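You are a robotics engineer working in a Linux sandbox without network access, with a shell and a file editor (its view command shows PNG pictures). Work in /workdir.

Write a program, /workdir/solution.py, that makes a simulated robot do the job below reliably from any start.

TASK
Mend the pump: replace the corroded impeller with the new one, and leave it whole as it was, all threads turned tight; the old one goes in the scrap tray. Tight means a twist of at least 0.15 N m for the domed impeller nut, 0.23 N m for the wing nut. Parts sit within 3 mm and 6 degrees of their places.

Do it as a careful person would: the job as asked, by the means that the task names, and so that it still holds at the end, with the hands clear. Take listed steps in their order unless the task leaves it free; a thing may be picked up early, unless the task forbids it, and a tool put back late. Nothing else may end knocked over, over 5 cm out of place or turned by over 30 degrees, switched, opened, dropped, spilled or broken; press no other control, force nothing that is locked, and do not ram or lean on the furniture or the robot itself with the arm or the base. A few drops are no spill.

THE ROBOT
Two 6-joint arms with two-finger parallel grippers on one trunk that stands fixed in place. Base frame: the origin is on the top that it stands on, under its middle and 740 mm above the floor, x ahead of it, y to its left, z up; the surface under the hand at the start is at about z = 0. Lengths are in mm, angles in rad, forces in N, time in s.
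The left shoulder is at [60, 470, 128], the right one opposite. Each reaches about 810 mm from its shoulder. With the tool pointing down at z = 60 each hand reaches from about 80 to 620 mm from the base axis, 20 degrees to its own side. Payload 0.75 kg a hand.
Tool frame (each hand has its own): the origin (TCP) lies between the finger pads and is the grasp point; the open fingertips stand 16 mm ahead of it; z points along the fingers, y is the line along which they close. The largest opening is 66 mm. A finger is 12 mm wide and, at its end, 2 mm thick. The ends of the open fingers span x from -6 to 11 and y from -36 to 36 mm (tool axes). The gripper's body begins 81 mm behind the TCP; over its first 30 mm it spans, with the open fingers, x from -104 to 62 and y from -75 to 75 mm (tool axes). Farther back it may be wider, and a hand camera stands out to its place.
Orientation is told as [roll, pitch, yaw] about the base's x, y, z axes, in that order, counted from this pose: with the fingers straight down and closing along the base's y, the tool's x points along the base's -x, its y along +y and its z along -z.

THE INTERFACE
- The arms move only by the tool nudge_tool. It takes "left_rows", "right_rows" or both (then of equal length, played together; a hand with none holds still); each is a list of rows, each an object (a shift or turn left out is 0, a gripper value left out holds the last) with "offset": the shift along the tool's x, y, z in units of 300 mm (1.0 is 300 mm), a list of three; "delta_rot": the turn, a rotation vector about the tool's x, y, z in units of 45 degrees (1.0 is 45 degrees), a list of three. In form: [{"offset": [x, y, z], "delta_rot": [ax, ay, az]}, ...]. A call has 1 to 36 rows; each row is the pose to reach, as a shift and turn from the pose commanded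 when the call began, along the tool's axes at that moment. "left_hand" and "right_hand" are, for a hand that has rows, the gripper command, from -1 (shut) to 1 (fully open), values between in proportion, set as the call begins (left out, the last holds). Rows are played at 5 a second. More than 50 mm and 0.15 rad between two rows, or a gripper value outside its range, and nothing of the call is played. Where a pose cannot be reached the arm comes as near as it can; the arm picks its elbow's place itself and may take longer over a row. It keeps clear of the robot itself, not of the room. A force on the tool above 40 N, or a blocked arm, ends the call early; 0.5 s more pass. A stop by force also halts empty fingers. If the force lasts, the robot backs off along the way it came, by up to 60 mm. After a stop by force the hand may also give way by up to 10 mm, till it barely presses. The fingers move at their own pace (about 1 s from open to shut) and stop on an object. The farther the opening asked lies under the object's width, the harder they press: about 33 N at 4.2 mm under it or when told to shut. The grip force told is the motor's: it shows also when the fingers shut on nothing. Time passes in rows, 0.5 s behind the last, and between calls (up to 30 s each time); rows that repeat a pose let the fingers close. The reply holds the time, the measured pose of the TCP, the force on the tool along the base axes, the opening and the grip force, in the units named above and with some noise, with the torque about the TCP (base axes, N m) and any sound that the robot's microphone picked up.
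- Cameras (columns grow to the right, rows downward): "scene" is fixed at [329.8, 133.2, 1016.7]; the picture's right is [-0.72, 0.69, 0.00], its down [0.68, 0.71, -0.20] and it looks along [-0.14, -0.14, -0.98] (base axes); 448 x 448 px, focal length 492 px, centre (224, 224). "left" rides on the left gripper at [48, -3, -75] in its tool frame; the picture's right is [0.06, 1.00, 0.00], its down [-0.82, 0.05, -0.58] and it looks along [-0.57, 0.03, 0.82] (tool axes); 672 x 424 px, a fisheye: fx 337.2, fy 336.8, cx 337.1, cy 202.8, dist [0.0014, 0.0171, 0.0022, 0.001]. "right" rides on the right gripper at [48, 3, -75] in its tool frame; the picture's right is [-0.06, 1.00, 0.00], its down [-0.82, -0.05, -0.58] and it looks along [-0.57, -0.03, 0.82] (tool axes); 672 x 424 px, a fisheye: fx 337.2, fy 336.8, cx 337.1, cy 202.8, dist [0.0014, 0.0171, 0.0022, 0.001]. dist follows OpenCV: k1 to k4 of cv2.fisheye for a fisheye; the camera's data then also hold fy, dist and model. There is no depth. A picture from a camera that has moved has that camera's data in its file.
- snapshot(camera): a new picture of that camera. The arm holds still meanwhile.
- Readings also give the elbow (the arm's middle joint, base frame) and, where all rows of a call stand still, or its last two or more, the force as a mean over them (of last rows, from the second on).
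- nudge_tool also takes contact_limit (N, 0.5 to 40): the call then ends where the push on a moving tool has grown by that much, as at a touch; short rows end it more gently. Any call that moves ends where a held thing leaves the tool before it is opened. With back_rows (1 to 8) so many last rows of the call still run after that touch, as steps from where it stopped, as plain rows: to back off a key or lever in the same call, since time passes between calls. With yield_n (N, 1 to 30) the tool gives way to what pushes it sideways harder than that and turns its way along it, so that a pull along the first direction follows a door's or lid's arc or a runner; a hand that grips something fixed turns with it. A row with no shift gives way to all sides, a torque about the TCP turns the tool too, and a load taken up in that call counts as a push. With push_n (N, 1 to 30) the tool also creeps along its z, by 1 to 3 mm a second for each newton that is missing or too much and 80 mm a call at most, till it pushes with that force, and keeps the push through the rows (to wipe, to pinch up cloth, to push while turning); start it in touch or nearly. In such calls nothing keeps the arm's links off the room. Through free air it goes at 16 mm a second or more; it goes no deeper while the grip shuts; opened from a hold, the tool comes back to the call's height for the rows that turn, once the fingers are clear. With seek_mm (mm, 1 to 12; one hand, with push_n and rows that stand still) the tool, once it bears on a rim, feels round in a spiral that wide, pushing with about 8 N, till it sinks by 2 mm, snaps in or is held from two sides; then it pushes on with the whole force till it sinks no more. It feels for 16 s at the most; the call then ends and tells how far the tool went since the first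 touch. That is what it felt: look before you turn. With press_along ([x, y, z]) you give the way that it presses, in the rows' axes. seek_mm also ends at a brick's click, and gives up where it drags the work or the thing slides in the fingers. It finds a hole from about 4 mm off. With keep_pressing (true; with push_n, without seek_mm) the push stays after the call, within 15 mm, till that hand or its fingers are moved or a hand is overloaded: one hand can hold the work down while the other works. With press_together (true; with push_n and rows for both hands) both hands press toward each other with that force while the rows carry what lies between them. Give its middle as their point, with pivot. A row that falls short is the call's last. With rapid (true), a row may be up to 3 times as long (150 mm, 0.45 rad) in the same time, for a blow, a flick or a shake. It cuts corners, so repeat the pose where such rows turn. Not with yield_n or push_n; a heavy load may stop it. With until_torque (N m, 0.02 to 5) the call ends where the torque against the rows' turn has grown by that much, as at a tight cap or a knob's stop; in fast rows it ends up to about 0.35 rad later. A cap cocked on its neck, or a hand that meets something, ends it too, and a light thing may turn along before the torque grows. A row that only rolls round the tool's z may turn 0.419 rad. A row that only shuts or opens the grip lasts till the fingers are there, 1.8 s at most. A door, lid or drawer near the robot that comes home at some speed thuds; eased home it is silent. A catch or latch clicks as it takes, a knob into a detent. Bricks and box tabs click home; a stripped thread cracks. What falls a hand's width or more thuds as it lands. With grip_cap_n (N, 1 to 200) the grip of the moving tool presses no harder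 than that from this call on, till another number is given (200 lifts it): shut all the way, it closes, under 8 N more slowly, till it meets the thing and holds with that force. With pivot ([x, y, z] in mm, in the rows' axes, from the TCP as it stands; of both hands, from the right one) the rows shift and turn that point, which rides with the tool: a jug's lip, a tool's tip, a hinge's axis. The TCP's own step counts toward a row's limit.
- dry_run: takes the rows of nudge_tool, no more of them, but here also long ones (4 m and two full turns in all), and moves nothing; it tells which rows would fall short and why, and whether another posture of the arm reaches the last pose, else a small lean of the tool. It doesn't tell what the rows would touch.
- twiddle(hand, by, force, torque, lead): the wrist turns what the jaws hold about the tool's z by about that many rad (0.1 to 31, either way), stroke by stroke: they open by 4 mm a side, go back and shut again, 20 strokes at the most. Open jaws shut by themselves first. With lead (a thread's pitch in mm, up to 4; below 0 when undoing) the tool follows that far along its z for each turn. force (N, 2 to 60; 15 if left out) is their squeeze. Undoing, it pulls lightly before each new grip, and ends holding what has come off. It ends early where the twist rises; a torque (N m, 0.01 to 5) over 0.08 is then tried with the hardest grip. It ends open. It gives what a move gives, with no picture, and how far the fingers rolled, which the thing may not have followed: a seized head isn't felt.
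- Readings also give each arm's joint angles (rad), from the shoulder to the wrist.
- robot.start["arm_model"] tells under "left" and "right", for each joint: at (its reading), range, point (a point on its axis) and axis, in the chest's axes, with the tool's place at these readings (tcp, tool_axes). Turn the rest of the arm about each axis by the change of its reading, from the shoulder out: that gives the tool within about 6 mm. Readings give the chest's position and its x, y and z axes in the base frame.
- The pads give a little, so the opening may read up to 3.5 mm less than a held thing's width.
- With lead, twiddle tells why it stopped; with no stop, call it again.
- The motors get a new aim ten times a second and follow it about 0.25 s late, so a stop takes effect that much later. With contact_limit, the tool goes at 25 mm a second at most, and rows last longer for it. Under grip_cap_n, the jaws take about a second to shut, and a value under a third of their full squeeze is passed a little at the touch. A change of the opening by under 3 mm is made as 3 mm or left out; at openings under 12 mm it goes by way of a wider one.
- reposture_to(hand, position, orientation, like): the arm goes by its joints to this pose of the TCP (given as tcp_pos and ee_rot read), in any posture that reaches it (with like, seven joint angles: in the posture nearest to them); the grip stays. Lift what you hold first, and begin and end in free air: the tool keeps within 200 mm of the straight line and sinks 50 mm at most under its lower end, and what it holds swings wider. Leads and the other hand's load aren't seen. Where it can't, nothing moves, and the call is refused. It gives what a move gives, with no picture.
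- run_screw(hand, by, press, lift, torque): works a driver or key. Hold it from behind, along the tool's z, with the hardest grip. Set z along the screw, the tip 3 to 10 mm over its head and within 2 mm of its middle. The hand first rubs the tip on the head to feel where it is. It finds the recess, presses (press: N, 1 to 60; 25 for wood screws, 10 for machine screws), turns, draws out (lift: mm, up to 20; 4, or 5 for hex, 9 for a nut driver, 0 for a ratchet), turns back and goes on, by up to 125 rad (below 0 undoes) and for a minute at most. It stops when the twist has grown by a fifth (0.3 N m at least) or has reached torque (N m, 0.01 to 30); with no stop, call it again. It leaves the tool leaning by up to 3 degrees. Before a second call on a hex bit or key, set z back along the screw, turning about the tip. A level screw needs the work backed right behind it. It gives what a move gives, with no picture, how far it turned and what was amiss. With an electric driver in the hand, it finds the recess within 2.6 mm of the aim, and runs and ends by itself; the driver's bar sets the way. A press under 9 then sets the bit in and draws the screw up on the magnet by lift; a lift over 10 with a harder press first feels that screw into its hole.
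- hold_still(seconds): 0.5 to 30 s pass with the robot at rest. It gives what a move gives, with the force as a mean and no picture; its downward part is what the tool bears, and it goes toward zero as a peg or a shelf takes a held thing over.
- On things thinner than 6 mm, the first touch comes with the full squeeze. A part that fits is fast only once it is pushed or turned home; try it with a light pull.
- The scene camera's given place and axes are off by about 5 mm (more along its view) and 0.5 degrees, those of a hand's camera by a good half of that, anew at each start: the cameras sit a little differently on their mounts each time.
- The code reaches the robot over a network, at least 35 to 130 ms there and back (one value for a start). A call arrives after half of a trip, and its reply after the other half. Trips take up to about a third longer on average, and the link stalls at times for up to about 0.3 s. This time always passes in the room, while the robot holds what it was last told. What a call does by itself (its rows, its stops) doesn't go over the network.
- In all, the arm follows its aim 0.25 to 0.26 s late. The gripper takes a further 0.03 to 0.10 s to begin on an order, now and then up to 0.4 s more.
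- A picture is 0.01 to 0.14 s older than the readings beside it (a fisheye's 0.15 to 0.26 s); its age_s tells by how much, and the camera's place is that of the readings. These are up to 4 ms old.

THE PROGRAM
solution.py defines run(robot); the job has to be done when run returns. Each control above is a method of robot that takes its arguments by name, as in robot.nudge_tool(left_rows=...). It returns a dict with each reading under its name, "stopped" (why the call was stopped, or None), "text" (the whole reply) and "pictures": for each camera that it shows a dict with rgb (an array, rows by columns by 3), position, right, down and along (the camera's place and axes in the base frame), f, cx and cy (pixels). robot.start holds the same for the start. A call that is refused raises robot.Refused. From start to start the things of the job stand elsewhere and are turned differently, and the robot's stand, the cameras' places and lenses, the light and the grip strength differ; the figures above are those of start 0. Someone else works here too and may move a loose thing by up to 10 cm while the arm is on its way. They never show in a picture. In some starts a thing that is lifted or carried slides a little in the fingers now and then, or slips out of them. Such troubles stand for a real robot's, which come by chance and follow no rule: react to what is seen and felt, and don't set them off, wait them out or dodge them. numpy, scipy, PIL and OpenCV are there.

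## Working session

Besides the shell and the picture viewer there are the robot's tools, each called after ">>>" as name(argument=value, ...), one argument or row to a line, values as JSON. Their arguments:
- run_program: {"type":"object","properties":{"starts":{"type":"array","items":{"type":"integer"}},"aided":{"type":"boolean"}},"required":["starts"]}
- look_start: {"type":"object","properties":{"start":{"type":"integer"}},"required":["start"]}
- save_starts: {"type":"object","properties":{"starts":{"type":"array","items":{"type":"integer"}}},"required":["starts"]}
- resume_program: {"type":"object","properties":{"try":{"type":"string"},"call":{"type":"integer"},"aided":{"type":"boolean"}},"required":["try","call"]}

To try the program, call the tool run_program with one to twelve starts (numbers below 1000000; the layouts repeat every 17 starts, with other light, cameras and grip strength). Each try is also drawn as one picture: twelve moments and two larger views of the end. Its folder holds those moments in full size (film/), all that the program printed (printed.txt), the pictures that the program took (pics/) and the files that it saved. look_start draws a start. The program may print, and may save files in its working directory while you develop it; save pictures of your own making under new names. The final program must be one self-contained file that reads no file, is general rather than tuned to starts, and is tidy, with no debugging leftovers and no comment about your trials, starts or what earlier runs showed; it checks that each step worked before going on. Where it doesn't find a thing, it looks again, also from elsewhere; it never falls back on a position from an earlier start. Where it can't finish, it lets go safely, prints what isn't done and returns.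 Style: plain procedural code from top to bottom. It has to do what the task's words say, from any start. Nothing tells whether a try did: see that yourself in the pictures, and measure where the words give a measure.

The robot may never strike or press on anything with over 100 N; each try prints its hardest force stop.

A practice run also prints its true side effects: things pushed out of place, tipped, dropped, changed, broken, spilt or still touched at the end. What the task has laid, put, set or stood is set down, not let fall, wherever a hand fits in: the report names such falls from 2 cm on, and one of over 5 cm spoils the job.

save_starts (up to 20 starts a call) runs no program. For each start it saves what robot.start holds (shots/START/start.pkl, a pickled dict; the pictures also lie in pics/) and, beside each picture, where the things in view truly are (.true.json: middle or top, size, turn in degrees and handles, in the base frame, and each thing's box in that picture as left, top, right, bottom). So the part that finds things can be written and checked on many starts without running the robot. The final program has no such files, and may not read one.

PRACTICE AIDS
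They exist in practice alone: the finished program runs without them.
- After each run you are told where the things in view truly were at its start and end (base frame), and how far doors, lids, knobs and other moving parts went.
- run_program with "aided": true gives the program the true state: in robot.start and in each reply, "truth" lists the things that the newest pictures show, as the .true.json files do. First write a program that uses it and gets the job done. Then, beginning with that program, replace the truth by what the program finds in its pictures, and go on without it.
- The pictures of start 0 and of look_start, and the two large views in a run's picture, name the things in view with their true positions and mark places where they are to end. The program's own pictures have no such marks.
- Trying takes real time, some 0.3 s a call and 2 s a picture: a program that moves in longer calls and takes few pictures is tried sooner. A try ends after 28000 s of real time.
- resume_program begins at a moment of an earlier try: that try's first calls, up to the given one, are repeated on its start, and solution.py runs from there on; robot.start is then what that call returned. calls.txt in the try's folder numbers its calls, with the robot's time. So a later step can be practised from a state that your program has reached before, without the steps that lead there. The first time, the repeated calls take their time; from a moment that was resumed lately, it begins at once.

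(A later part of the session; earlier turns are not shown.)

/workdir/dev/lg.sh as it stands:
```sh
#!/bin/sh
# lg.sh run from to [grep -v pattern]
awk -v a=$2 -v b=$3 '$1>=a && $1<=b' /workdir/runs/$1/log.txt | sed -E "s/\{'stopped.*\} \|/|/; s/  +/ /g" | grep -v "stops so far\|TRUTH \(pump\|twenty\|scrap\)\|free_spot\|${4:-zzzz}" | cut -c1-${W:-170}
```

>>> run_program(
  starts=[400,401,402,403,404,405,406,407,408,409,410,411],
  aided=true,
)

```text
start 400: the program ran to its end; ended at 1256 s after 688 calls; force stops 0; side effects: none; picture: runs/101_start400/film.png
truly, at the start (base frame, mm): new impeller middle [295.0, -5.0, 10.0], turned 155.0 degrees; blue pump casing middle [128.0, -70.0, 125.0], turned 90.0 degrees; domed impeller nut middle [140.0, -70.0, 136.0], turned 90.0 degrees; wing nut middle [140.0, -128.0, 138.0], turned 90.0 degrees; wing nut middle [140.0, -12.0, 138.0], turned 90.0 degrees; scrap top [112.0, 166.0, 4.0], turned 59.0 degrees
truly, at the end (base frame, mm): new impeller middle [140.0, -70.0, 117.0], turned 88.0 degrees; blue pump casing middle [129.0, -69.0, 125.0], turned 90.0 degrees; domed impeller nut middle [140.0, -70.0, 136.0], turned -169.0 degrees; wing nut middle [140.0, -128.0, 138.0], turned -69.0 degrees; wing nut middle [140.0, -12.0, 138.0], turned 127.0 degrees; corroded impeller middle [119.0, 164.0, 14.0], turned 123.0 degrees; scrap top [113.0, 165.0, 4.0], turned 59.0 degrees; scrap tray middle [113.0, 165.0, 16.0], turned 59.0 degrees
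[495] Mishap: the wing nut has slipped out of the fingers.
[688] The pump is mended.
end t 1256.3 calls 688 cpu 57

start 401: the program ran to its end; ended at 1224 s after 677 calls; force stops 0; side effects: none; picture: runs/101_start401/film.png
truly, at the start (base frame, mm): new impeller middle [119.0, 232.0, 10.0], turned 122.0 degrees; blue pump casing middle [172.0, 70.0, 125.0], turned -90.0 degrees; domed impeller nut middle [160.0, 70.0, 136.0], turned -90.0 degrees; wing nut middle [160.0, 128.0, 138.0], turned -90.0 degrees; wing nut middle [160.0, 12.0, 138.0], turned -90.0 degrees; corroded impeller middle [160.0, 70.0, 117.0], turned -90.0 degrees; scrap top [84.0, -279.0, 4.0], turned -77.0 degrees; pump leaflet middle [460.0, 41.0, 133.0], turned -86.0 degrees; twenty tooth gear middle [400.0, 350.0, 10.0], turned -82.0 degrees
truly, at the end (base frame, mm): blue pump casing middle [172.0, 71.0, 125.0], turned -90.0 degrees; domed impeller nut middle [160.0, 70.0, 136.0], turned 101.0 degrees; wing nut middle [160.0, 128.0, 138.0], turned 13.0 degrees; wing nut middle [160.0, 12.0, 138.0], turned 154.0 degrees; corroded impeller middle [84.0, -276.0, 14.0], turned -148.0 degrees; scrap top [84.0, -278.0, 4.0], turned -77.0 degrees; twenty tooth gear middle [400.0, 350.0, 10.0], turned -82.0 degrees; scrap tray middle [84.0, -278.0, 16.0], turned -77.0 degrees
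[677] The pump is mended.
end t 1223.8 calls 677 cpu 49

start 402: the program ran to its end; ended at 1246 s after 697 calls; force stops 0; side effects: none; picture: runs/101_start402/film.png
truly, at the start (base frame, mm): new impeller middle [279.0, 10.0, 10.0], turned -32.0 degrees; blue pump casing middle [128.0, -20.0, 125.0], turned 90.0 degrees; domed impeller nut middle [140.0, -20.0, 136.0], turned 90.0 degrees; wing nut middle [140.0, -78.0, 138.0], turned 90.0 degrees; wing nut middle [140.0, 38.0, 138.0], turned 90.0 degrees; corroded impeller middle [140.0, -20.0, 117.0], turned 90.0 degrees; scrap top [170.0, 187.0, 4.0], turned 66.0 degrees; scrap tray middle [170.0, 187.0, 16.0], turned 66.0 degrees
truly, at the end (base frame, mm): new impeller middle [140.0, -20.0, 117.0], turned 89.0 degrees; blue pump casing middle [129.0, -19.0, 125.0], turned 90.0 degrees; domed impeller nut middle [140.0, -20.0, 136.0], turned -168.0 degrees; wing nut middle [140.0, -78.0, 138.0], turned -60.0 degrees; wing nut middle [140.0, 38.0, 138.0], turned -68.0 degrees; corroded impeller middle [173.0, 184.0, 14.0], turned 121.0 degrees; scrap top [170.0, 187.0, 4.0], turned 66.0 degrees; scrap tray middle [170.0, 187.0, 16.0], turned 66.0 degrees
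[697] The pump is mended.
end t 1246.3 calls 697 cpu 51

start 403: the program ran to its end; ended at 1259 s after 713 calls; force stops 0; side effects: none; picture: runs/101_start403/film.png
truly, at the start (base frame, mm): new impeller middle [282.0, 258.0, 10.0], turned 14.0 degrees; blue pump casing middle [128.0, -20.0, 125.0], turned 90.0 degrees; domed impeller nut middle [140.0, -20.0, 136.0], turned 90.0 degrees; wing nut middle [140.0, -78.0, 138.0], turned 90.0 degrees; wing nut middle [140.0, 38.0, 138.0], turned 90.0 degrees; corroded impeller middle [140.0, -20.0, 117.0], turned 90.0 degrees; scrap top [115.0, 173.0, 4.0], turned 130.0 degrees; scrap tray middle [115.0, 173.0, 16.0], turned 130.0 degrees
truly, at the end (base frame, mm): new impeller middle [140.0, -20.0, 117.0], turned 89.0 degrees; blue pump casing middle [129.0, -20.0, 125.0], turned 90.0 degrees; domed impeller nut middle [140.0, -20.0, 136.0], turned 100.0 degrees; wing nut middle [140.0, -78.0, 138.0], turned -63.0 degrees; wing nut middle [140.0, 38.0, 138.0], turned -55.0 degrees; corroded impeller middle [120.0, 165.0, 14.0], turned 89.0 degrees; scrap top [115.0, 173.0, 4.0], turned 130.0 degrees; scrap tray middle [115.0, 173.0, 16.0], turned 130.0 degrees
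[713] The pump is mended.
end t 1259.2 calls 713 cpu 51

start 404: the program ran to its end; ended at 1211 s after 672 calls; force stops 0; side effects: none; picture: runs/101_start404/film.png
truly, at the start (base frame, mm): new impeller middle [174.0, 224.0, 10.0], turned 54.0 degrees; blue pump casing middle [172.0, 70.0, 125.0], turned -90.0 degrees; domed impeller nut middle [160.0, 70.0, 136.0], turned -90.0 degrees; wing nut middle [160.0, 128.0, 138.0], turned -90.0 degrees; wing nut middle [160.0, 12.0, 138.0], turned -90.0 degrees; corroded impeller middle [160.0, 70.0, 117.0], turned -90.0 degrees; scrap top [167.0, -306.0, 4.0], turned -62.0 degrees; pump leaflet middle [430.0, 74.0, 133.0], turned -106.0 degrees; scrap tray middle [167.0, -306.0, 16.0], turned -62.0 degrees; twenty tooth gear middle [400.0, 350.0, 10.0], turned -82.0 degrees
truly, at the end (base frame, mm): blue pump casing middle [172.0, 69.0, 125.0], turned -90.0 degrees; domed impeller nut middle [160.0, 70.0, 136.0], turned -35.0 degrees; wing nut middle [160.0, 128.0, 138.0], turned 28.0 degrees; wing nut middle [160.0, 12.0, 138.0], turned 3.0 degrees; corroded impeller middle [174.0, -300.0, 14.0], turned -149.0 degrees; scrap top [167.0, -306.0, 4.0], turned -62.0 degrees; twenty tooth gear middle [400.0, 350.0, 10.0], turned -82.0 degrees; scrap tray middle [167.0, -306.0, 16.0], turned -62.0 degrees; pump leaflet middle [430.0, 74.0, 133.0], turned -106.0 degrees
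[672] The pump is mended.
end t 1211.1 calls 672 cpu 53

start 405: the program ran to its end; ended at 1301 s after 715 calls; force stops 0; side effects: none; picture: runs/101_start405/film.png
truly, at the start (base frame, mm): new impeller middle [77.0, -154.0, 10.0], turned -30.0 degrees; blue pump casing middle [172.0, -30.0, 125.0], turned -90.0 degrees; domed impeller nut middle [160.0, -30.0, 136.0], turned -90.0 degrees; wing nut middle [160.0, 28.0, 138.0], turned -90.0 degrees; wing nut middle [160.0, -88.0, 138.0], turned -90.0 degrees; scrap top [138.0, -304.0, 4.0], turned -110.0 degrees; scrap tray middle [138.0, -304.0, 16.0], turned -110.0 degrees; twenty tooth gear middle [400.0, 250.0, 10.0], turned -82.0 degrees
truly, at the end (base frame, mm): new impeller middle [160.0, -30.0, 117.0], turned -91.0 degrees; blue pump casing middle [172.0, -30.0, 125.0], turned -90.0 degrees; domed impeller nut middle [160.0, -30.0, 136.0], turned -49.0 degrees; wing nut middle [160.0, 28.0, 138.0], turned 177.0 degrees; wing nut middle [160.0, -88.0, 138.0], turned 111.0 degrees; corroded impeller middle [135.0, -311.0, 14.0], turned -91.0 degrees; scrap top [139.0, -304.0, 4.0], turned -110.0 degrees; twenty tooth gear middle [400.0, 250.0, 10.0], turned -82.0 degrees; scrap tray middle [139.0, -304.0, 16.0], turned -110.0 degrees; pump leaflet middle [476.0, -115.0, 133.0], turned -79.0 degrees
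[715] The pump is mended.
end t 1300.5 calls 715 cpu 50

start 406: the program ran to its end; ended at 1513 s after 851 calls; force stops 0; side effects: none; picture: runs/101_start406/film.png
truly, at the start (base frame, mm): new impeller middle [197.0, -77.0, 10.0], turned 7.0 degrees; blue pump casing middle [172.0, 70.0, 125.0], turned -90.0 degrees; domed impeller nut middle [160.0, 70.0, 136.0], turned -90.0 degrees; wing nut middle [160.0, 128.0, 138.0], turned -90.0 degrees; wing nut middle [160.0, 12.0, 138.0], turned -90.0 degrees; scrap top [50.0, -182.0, 4.0], turned -29.0 degrees; pump leaflet middle [410.0, -13.0, 133.0], turned -80.0 degrees; twenty tooth gear middle [400.0, 350.0, 10.0], turned -82.0 degrees; scrap tray middle [50.0, -182.0, 16.0], turned -29.0 degrees
truly, at the end (base frame, mm): blue pump casing middle [171.0, 70.0, 125.0], turned -90.0 degrees; domed impeller nut middle [160.0, 70.0, 136.0], turned -49.0 degrees; wing nut middle [160.0, 128.0, 138.0], turned -21.0 degrees; wing nut middle [160.0, 12.0, 138.0], turned 36.0 degrees; corroded impeller middle [48.0, -177.0, 14.0], turned -119.0 degrees; scrap top [50.0, -182.0, 4.0], turned -29.0 degrees; twenty tooth gear middle [400.0, 350.0, 10.0], turned -82.0 degrees
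[443] Mishap: the new impeller has slid in the fingers.
[460] Mishap: the right hand finds no clear way to [161.  70. 184.].
[463] Mishap: the new impeller has slid in the fingers.
[478] Mishap: the new impeller is not where it was.
[530] Mishap: the domed nut lies otherwise than it seemed.
[851] The pump is mended.
end t 1512.8 calls 851 cpu 66

start 407: the program ran to its end; ended at 1153 s after 643 calls; force stops 0; side effects: none; picture: runs/101_start407/film.png
truly, at the start (base frame, mm): new impeller middle [162.0, 134.0, 10.0], turned 163.0 degrees; blue pump casing middle [78.0, -70.0, 125.0], turned 90.0 degrees; domed impeller nut middle [90.0, -70.0, 136.0], turned 90.0 degrees; wing nut middle [90.0, -128.0, 138.0], turned 90.0 degrees; wing nut middle [90.0, -12.0, 138.0], turned 90.0 degrees; scrap top [11.0, 268.0, 4.0], turned 83.0 degrees; scrap tray middle [11.0, 268.0, 16.0], turned 83.0 degrees
truly, at the end (base frame, mm): new impeller middle [90.0, -70.0, 117.0], turned 89.0 degrees; blue pump casing middle [79.0, -70.0, 125.0], turned 90.0 degrees; domed impeller nut middle [90.0, -70.0, 136.0], turned 121.0 degrees; wing nut middle [90.0, -128.0, 138.0], turned 114.0 degrees; wing nut middle [90.0, -12.0, 138.0], turned 112.0 degrees; corroded impeller middle [12.0, 274.0, 14.0], turned 2.0 degrees; scrap top [11.0, 268.0, 4.0], turned 83.0 degrees; scrap tray middle [11.0, 268.0, 16.0], turned 83.0 degrees
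[643] The pump is mended.
end t 1152.7 calls 643 cpu 49

start 408: the program ran to its end; ended at 1300 s after 733 calls; force stops 0; side effects: none; picture: runs/101_start408/film.png
truly, at the start (base frame, mm): new impeller middle [273.0, -111.0, 10.0], turned -17.0 degrees; blue pump casing middle [128.0, -70.0, 125.0], turned 90.0 degrees; domed impeller nut middle [140.0, -70.0, 136.0], turned 90.0 degrees; wing nut middle [140.0, -128.0, 138.0], turned 90.0 degrees; wing nut middle [140.0, -12.0, 138.0], turned 90.0 degrees; scrap top [191.0, 166.0, 4.0], turned 168.0 degrees
truly, at the end (base frame, mm): shaft seal middle [140.0, -70.0, 103.0], turned 91.0 degrees; new impeller middle [140.0, -70.0, 117.0], turned 88.0 degrees; blue pump casing middle [129.0, -71.0, 125.0], turned 90.0 degrees; domed impeller nut middle [140.0, -70.0, 136.0], turned -97.0 degrees; wing nut middle [140.0, -128.0, 138.0], turned 126.0 degrees; wing nut middle [140.0, -12.0, 138.0], turned -68.0 degrees; corroded impeller middle [200.0, 160.0, 14.0], turned 61.0 degrees; scrap top [191.0, 166.0, 4.0], turned 168.0 degrees; scrap tray middle [191.0, 166.0, 16.0], turned 168.0 degrees
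[196] Mishap: the casing has slipped out of the fingers.
[214] Mishap: the casing has slipped out of the fingers.
[373] Mishap: the domed nut lies otherwise than it seemed.
[483] The domed nut slips in the fingers and may not be tight enough.
[625] Mishap: the wing nut has slipped out of the fingers.
[733] The pump is mended.
end t 1300.0 calls 733 cpu 68

start 409: the program ran to its end; ended at 1194 s after 659 calls; force stops 0; side effects: none; picture: runs/101_start409/film.png
truly, at the start (base frame, mm): new impeller middle [209.0, -68.0, 10.0], turned 82.0 degrees; blue pump casing middle [172.0, 70.0, 125.0], turned -90.0 degrees; domed impeller nut middle [160.0, 70.0, 136.0], turned -90.0 degrees; wing nut middle [160.0, 128.0, 138.0], turned -90.0 degrees; wing nut middle [160.0, 12.0, 138.0], turned -90.0 degrees; corroded impeller middle [160.0, 70.0, 117.0], turned -90.0 degrees; scrap top [262.0, -269.0, 4.0], turned -115.0 degrees; pump leaflet middle [464.0, 76.0, 133.0], turned -100.0 degrees; scrap tray middle [262.0, -269.0, 16.0], turned -115.0 degrees; twenty tooth gear middle [400.0, 350.0, 10.0], turned -82.0 degrees
truly, at the end (base frame, mm): blue pump casing middle [171.0, 70.0, 125.0], turned -90.0 degrees; domed impeller nut middle [160.0, 70.0, 136.0], turned 23.0 degrees; wing nut middle [160.0, 128.0, 138.0], turned -153.0 degrees; wing nut middle [160.0, 12.0, 138.0], turned 21.0 degrees; corroded impeller middle [266.0, -270.0, 14.0], turned -89.0 degrees; scrap top [262.0, -269.0, 4.0], turned -115.0 degrees; twenty tooth gear middle [400.0, 350.0, 10.0], turned -82.0 degrees; scrap tray middle [262.0, -269.0, 16.0], turned -115.0 degrees; pump leaflet middle [464.0, 76.0, 133.0], turned -100.0 degrees
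[659] The pump is mended.
end t 1194.2 calls 659 cpu 52

start 410: the program ran to its end; ended at 1232 s after 706 calls; force stops 0; side effects: none; picture: runs/101_start410/film.png
truly, at the start (base frame, mm): new impeller middle [239.0, 283.0, 10.0], turned 107.0 degrees; blue pump casing middle [128.0, -20.0, 125.0], turned 90.0 degrees; domed impeller nut middle [140.0, -20.0, 136.0], turned 90.0 degrees; wing nut middle [140.0, -78.0, 138.0], turned 90.0 degrees; wing nut middle [140.0, 38.0, 138.0], turned 90.0 degrees; corroded impeller middle [140.0, -20.0, 117.0], turned 90.0 degrees; scrap top [67.0, 224.0, 4.0], turned 106.0 degrees; scrap tray middle [67.0, 224.0, 16.0], turned 106.0 degrees
truly, at the end (base frame, mm): new impeller middle [140.0, -20.0, 117.0], turned 89.0 degrees; blue pump casing middle [128.0, -20.0, 125.0], turned 90.0 degrees; domed impeller nut middle [140.0, -20.0, 136.0], turned -170.0 degrees; wing nut middle [140.0, -78.0, 138.0], turned 120.0 degrees; wing nut middle [140.0, 38.0, 138.0], turned -52.0 degrees; corroded impeller middle [72.0, 226.0, 14.0], turned 62.0 degrees; scrap top [67.0, 223.0, 4.0], turned 106.0 degrees; scrap tray middle [67.0, 223.0, 16.0], turned 106.0 degrees
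[328] Mishap: the new impeller lies otherwise than it seemed.
[706] The pump is mended.
end t 1231.7 calls 706 cpu 54

start 411: the program ran to its end; ended at 1262 s after 691 calls; force stops 0; side effects: none; picture: runs/101_start411/film.png
truly, at the start (base frame, mm): new impeller middle [39.0, -188.0, 10.0], turned 55.0 degrees; blue pump casing middle [171.0, 70.0, 125.0], turned -90.0 degrees; domed impeller nut middle [160.0, 70.0, 136.0], turned -90.0 degrees; wing nut middle [160.0, 128.0, 138.0], turned -90.0 degrees; wing nut middle [160.0, 12.0, 138.0], turned -90.0 degrees; corroded impeller middle [160.0, 70.0, 117.0], turned -90.0 degrees; scrap top [220.0, -208.0, 4.0], turned -98.0 degrees; pump leaflet middle [447.0, -51.0, 133.0], turned -79.0 degrees; scrap tray middle [220.0, -208.0, 16.0], turned -98.0 degrees; twenty tooth gear middle [400.0, 350.0, 10.0], turned -82.0 degrees
truly, at the end (base frame, mm): blue pump casing middle [171.0, 71.0, 125.0], turned -90.0 degrees; domed impeller nut middle [160.0, 70.0, 136.0], turned 77.0 degrees; wing nut middle [160.0, 128.0, 138.0], turned -143.0 degrees; wing nut middle [160.0, 12.0, 138.0], turned 23.0 degrees; corroded impeller middle [217.0, -207.0, 14.0], turned -143.0 degrees; scrap top [220.0, -208.0, 4.0], turned -98.0 degrees; twenty tooth gear middle [400.0, 350.0, 10.0], turned -82.0 degrees; scrap tray middle [220.0, -208.0, 16.0], turned -98.0 degrees; pump leaflet middle [447.0, -51.0, 133.0], turned -79.0 degrees
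[691] The pump is mended.
end t 1261.3 calls 691 cpu 48
```

```bash
cd /workdir/dev; W=190 ./lg.sh 101_start408 398 490 "fit \|shut_on\|trim" | cut -c1-190
```

```text
 398 742.9 - press right 5 => None | r [136.5 -66.7 154.8] yaw 150.0 lean 0.9 q6 -1.27 F [0.0, -0.3, 10.4] T [-0.23, 0.08, -0.02] w 18.7 g 32.8
 399 742.9 TRUTH domed impeller nut (140.0, -70.0, 143.0, 97.0, 0)
 402 749.5 - comes_away right => False | r [136.8 -67. 154.2] yaw -29.8 lean 1.1 q6 1.87 F [0.5, 1.8, -2.8] T [-0.14, 0.12, 0.01] w 18.7 g 32.8
 402 749.5 > run_down domed nut 5.76 0.40 0.12
 405 754.3 TRUTH domed impeller nut (140.0, -70.0, 143.0, -83.0, 0)
 405 756.7 - stroke domed nut 3.14 => 0.04 left 10.00pi r [136.5 -66.8 154.1] yaw -29.8 lean 1.1 q6 1.87 F [0.9, 3.7, -0.4] T [-0.21, 0.06, 0.04] w 18.7 g 33.1
 407 760.0 TRUTH domed impeller nut (140.0, -70.0, 143.0, -84.0, 0)
 408 761.5 TRUTH domed impeller nut (140.0, -70.0, 142.0, 96.0, 0)
 408 763.8 - stroke domed nut 3.14 => 0.04 left 9.00pi r [136.4 -66.7 154. ] yaw -30.3 lean 1.1 q6 1.88 F [1.2, 2.5, 1.0] T [-0.18, 0.03, 0.04] w 18.7 g 33.7
 413 770.4 TRUTH domed impeller nut (140.0, -70.0, 141.0, -83.0, 0)
 413 772.8 - stroke domed nut 3.14 => 0.07 left 8.00pi r [137. -66.9 153.1] yaw -29.1 lean 0.3 q6 1.85 F [0.7, 0.7, 0.9] T [-0.06, -0.1, 0.07] w 18.7 g 32.7
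 414 772.8 TRUTH domed impeller nut (140.0, -70.0, 141.0, -84.0, 0)
 419 780.8 TRUTH domed impeller nut (140.0, -70.0, 141.0, 97.0, 0)
 419 783.2 - stroke domed nut 3.14 => 0.03 left 7.00pi r [136.3 -66.5 152. ] yaw -30.2 lean 0.2 q6 1.87 F [0.9, 2.5, 0.5] T [0.04, -0.05, 0.03] w 18.7 g 33.2
 420 783.2 TRUTH domed impeller nut (140.0, -70.0, 141.0, 96.0, 0)
 422 787.9 TRUTH domed impeller nut (140.0, -70.0, 140.0, -83.0, 0)
 422 790.2 - stroke domed nut 3.14 => 0.03 left 6.00pi r [137.3 -67.1 151.2] yaw -30.4 lean 0.3 q6 1.88 F [0.5, 0.0, -0.1] T [0.05, -0.1, 0.03] w 18.7 g 33.8
 423 790.2 TRUTH domed impeller nut (140.0, -70.0, 140.0, -84.0, 0)
 425 794.9 TRUTH domed impeller nut (140.0, -70.0, 140.0, 97.0, 0)
 425 797.3 - stroke domed nut 3.14 => 0.07 left 5.00pi r [137.3 -66.9 150.4] yaw -30.8 lean 0.1 q6 1.88 F [0.7, 2.6, 0.3] T [0.15, -0.18, 0.07] w 18.7 g 33.1
 427 800.5 TRUTH domed impeller nut (140.0, -70.0, 140.0, 96.0, 0)
 428 802.0 TRUTH domed impeller nut (140.0, -70.0, 139.0, -83.0, 0)
 428 804.4 - stroke domed nut 3.14 => 0.04 left 4.00pi r [136.9 -66.5 150.1] yaw -30.8 lean 0.3 q6 1.88 F [1.9, 4.6, 0.2] T [0.19, -0.06, 0.04] w 18.7 g 33.3
 429 804.4 TRUTH domed impeller nut (140.0, -70.0, 139.0, -84.0, 0)
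 430 807.5 TRUTH domed impeller nut (140.0, -70.0, 139.0, -85.0, 0)
 431 809.0 TRUTH domed impeller nut (140.0, -70.0, 138.0, 96.0, 0)
 431 811.6 - stroke domed nut 3.14 => 0.06 left 3.00pi r [136.7 -66.4 149.3] yaw -30.7 lean 0.4 q6 1.88 F [0.5, 3.9, -0.3] T [0.27, -0.04, 0.06] w 18.7 g 33.2
 432 811.6 TRUTH domed impeller nut (140.0, -70.0, 138.0, 95.0, 0)
 434 816.3 TRUTH domed impeller nut (140.0, -70.0, 138.0, -86.0, 0)
 434 818.9 - stroke domed nut 3.14 => 0.03 left 2.00pi r [136.2 -66.2 148.9] yaw -31.0 lean 0.4 q6 1.88 F [1.0, 4.3, 0.4] T [0.24, -0.06, 0.03] w 18.7 g 32.5
 436 822.2 TRUTH domed impeller nut (140.0, -70.0, 138.0, -87.0, 0)
 437 823.8 TRUTH domed impeller nut (140.0, -70.0, 137.0, 93.0, 0)
 437 826.1 - stroke domed nut 3.14 => 0.06 left 1.00pi r [136.3 -66.2 148.2] yaw -30.4 lean 0.4 q6 1.87 F [2.2, 4.3, 0.6] T [0.26, -0.07, 0.06] w 18.7 g 33.2
 438 826.1 TRUTH domed impeller nut (140.0, -70.0, 137.0, 92.0, 0)
 443 833.7 TRUTH domed impeller nut (140.0, -70.0, 137.0, -58.0, 0)
 443 835.6 - stroke domed nut 2.64 => 0.06 left 0.16pi r [137.1 -66.9 147.8] yaw -1.3 lean 0.4 q6 1.36 F [0.7, 2.2, -0.2] T [0.23, -0.03, 0.06] w 18.7 g 32.7
 444 835.6 TRUTH domed impeller nut (140.0, -70.0, 136.0, -81.0, 0)
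 444 836.6 - stroke domed nut 0.40 0.40 => 0.10 left 0.03pi r [137.1 -66.9 147.7] yaw -24.4 lean 0.3 q6 1.77 F [0.4, 0.9, 0.1] T [0.16, 0.01, 0.1] w 18.7 g 33.0
 445 836.6 TRUTH domed impeller nut (140.0, -70.0, 136.0, -87.0, 0)
 445 837.3 - stroke domed nut 0.10 0.40 => 0.21 left -0.00pi r [137.1 -66.9 147.7] yaw -29.9 lean 0.4 q6 1.86 F [0.2, 1.3, 0.3] T [0.12, -0.06, 0.21] w 18.7 g 33.5
 445 837.3 > tighten_dome domed nut 5.76 0.04
 448 840.8 TRUTH domed impeller nut (140.0, -70.0, 136.0, -93.0, 0)
 448 841.5 - stroke domed nut 0.36 => 0.19 left -0.11pi r [134.6 -67.1 148. ] yaw 6.6 lean 0.8 q6 1.23 F [-0.8, 5.0, -1.2] T [0.01, -0.01, 0.19] w 19.1 g 32.5
 449 841.5 TRUTH new impeller (140.0, -70.0, 117.0, 89.0, 0)
 452 846.4 - stroke domed nut 0.36 => 0.17 left -0.23pi r [133.5 -67.1 147. ] yaw 8.0 lean 0.5 q6 1.21 F [-0.7, 0.9, -0.7] T [-0.03, -0.02, 0.17] w 18.7 g 33.1
 456 850.6 TRUTH domed impeller nut (140.0, -70.0, 136.0, -94.0, 0)
 456 851.4 - stroke domed nut 0.36 => 0.19 left -0.34pi r [136.5 -66.8 147.1] yaw 6.3 lean 0.3 q6 1.24 F [-0.6, 2.5, -0.2] T [-0.08, 0.02, 0.19] w 19.1 g 32.5
 459 854.7 TRUTH domed impeller nut (140.0, -70.0, 136.0, -95.0, 0)
 459 855.4 - stroke domed nut 0.36 => 0.19 left -0.46pi r [133.4 -66.9 147.3] yaw 6.3 lean 0.2 q6 1.24 F [-2.0, 1.6, 0.0] T [-0.07, 0.08, 0.19] w 18.7 g 33.0
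 462 859.3 - stroke domed nut 0.36 => 0.19 left -0.57pi r [133.5 -67.1 147.3] yaw 6.3 lean 0.2 q6 1.24 F [-1.3, 0.5, 2.2] T [-0.07, -0.04, 0.19] w 18.7 g 33.1
 466 864.2 - stroke domed nut 0.36 => 0.20 left -0.69pi r [133.8 -67. 147.3] yaw 7.6 lean 0.2 q6 1.22 F [-1.8, -0.7, 1.3] T [-0.12, -0.02, 0.2] w 18.3 g 32.9
 471 869.2 TRUTH domed impeller nut (140.0, -70.0, 136.0, -96.0, 0)
 471 869.9 - stroke domed nut 0.36 => 0.20 left -0.80pi r [133.8 -66.9 147.3] yaw 7.1 lean 0.5 q6 1.23 F [-1.7, 0.9, -0.5] T [-0.05, 0.01, 0.2] w 18.3 g 33.4
 474 873.8 - stroke domed nut 0.36 => 0.18 left -0.92pi r [133.6 -67.1 147.2] yaw 5.9 lean 0.6 q6 1.26 F [-0.7, 1.7, 0.2] T [-0.03, 0.0, 0.18] w 18.7 g 33.1
 480 879.7 TRUTH domed impeller nut (140.0, -70.0, 136.0, -97.0, 0)
 480 880.5 - stroke domed nut 0.36 => 0.16 left -1.03pi r [134. -67. 147.4] yaw 6.8 lean 0.7 q6 1.24 F [-1.6, 1.9, 1.0] T [-0.02, -0.07, 0.16] w 18.3 g 32.6
 483 884.0 TRUTH new impeller (140.0, -70.0, 117.0, 88.0, 0)
 483 884.7 - stroke domed nut 0.36 => 0.12 left -1.15pi r [133.8 -66.9 147.3] yaw 6.2 lean 1.0 q6 1.26 F [-1.9, 0.5, -0.1] T [-0.09, -0.04, 0.12] w 18.3 g 32.2
 483 884.7 PRINT The domed nut slips in the fingers and may not be tight enough.
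 486 887.8 - back_on_pump pic486 domed nut => True 
 487 888.9 - travel left [310.1 399.5 320. ] yaw -0.0 lean 0.0 => None | l [310.7 398.4 320.5] yaw -0.2 lean 0.4 q6 0.25 F [0.9, -0.1, 0.5] T [0.03, 0.04, 0.05] w 42.1 g 0.0
 488 892.4 - travel right [ 309.9 -399.5 320. ] yaw -0.0 lean 0.0 => None | r [ 305.1 -399. 320.7] yaw 0.6 lean 1.2 q6 0.23 F [-2.1, 0.4, -1.3] T [-0.04, -0.04, -0.02] w 35.5 g 0.1
 489 892.4 ======== step 8 push_on casing cpu 48
 489 892.4 - plan casing left None => [None, inf] 
 489 892.4 - plan casing right None => [ns, 1.32] 
 489 892.4 > take casing right ns
 490 897.7 - travel right [ 72.3 -246.2 102.6] yaw 89.9 lean 0.0 55 => None | r [ 73.1 -243.6 102.7] yaw 89.9 lean 1.1 q6 -0.08 F [-0.4, 1.1, 1.0] T [-0.04, 0.02, -0.03] w 55.4 g 0.1
```

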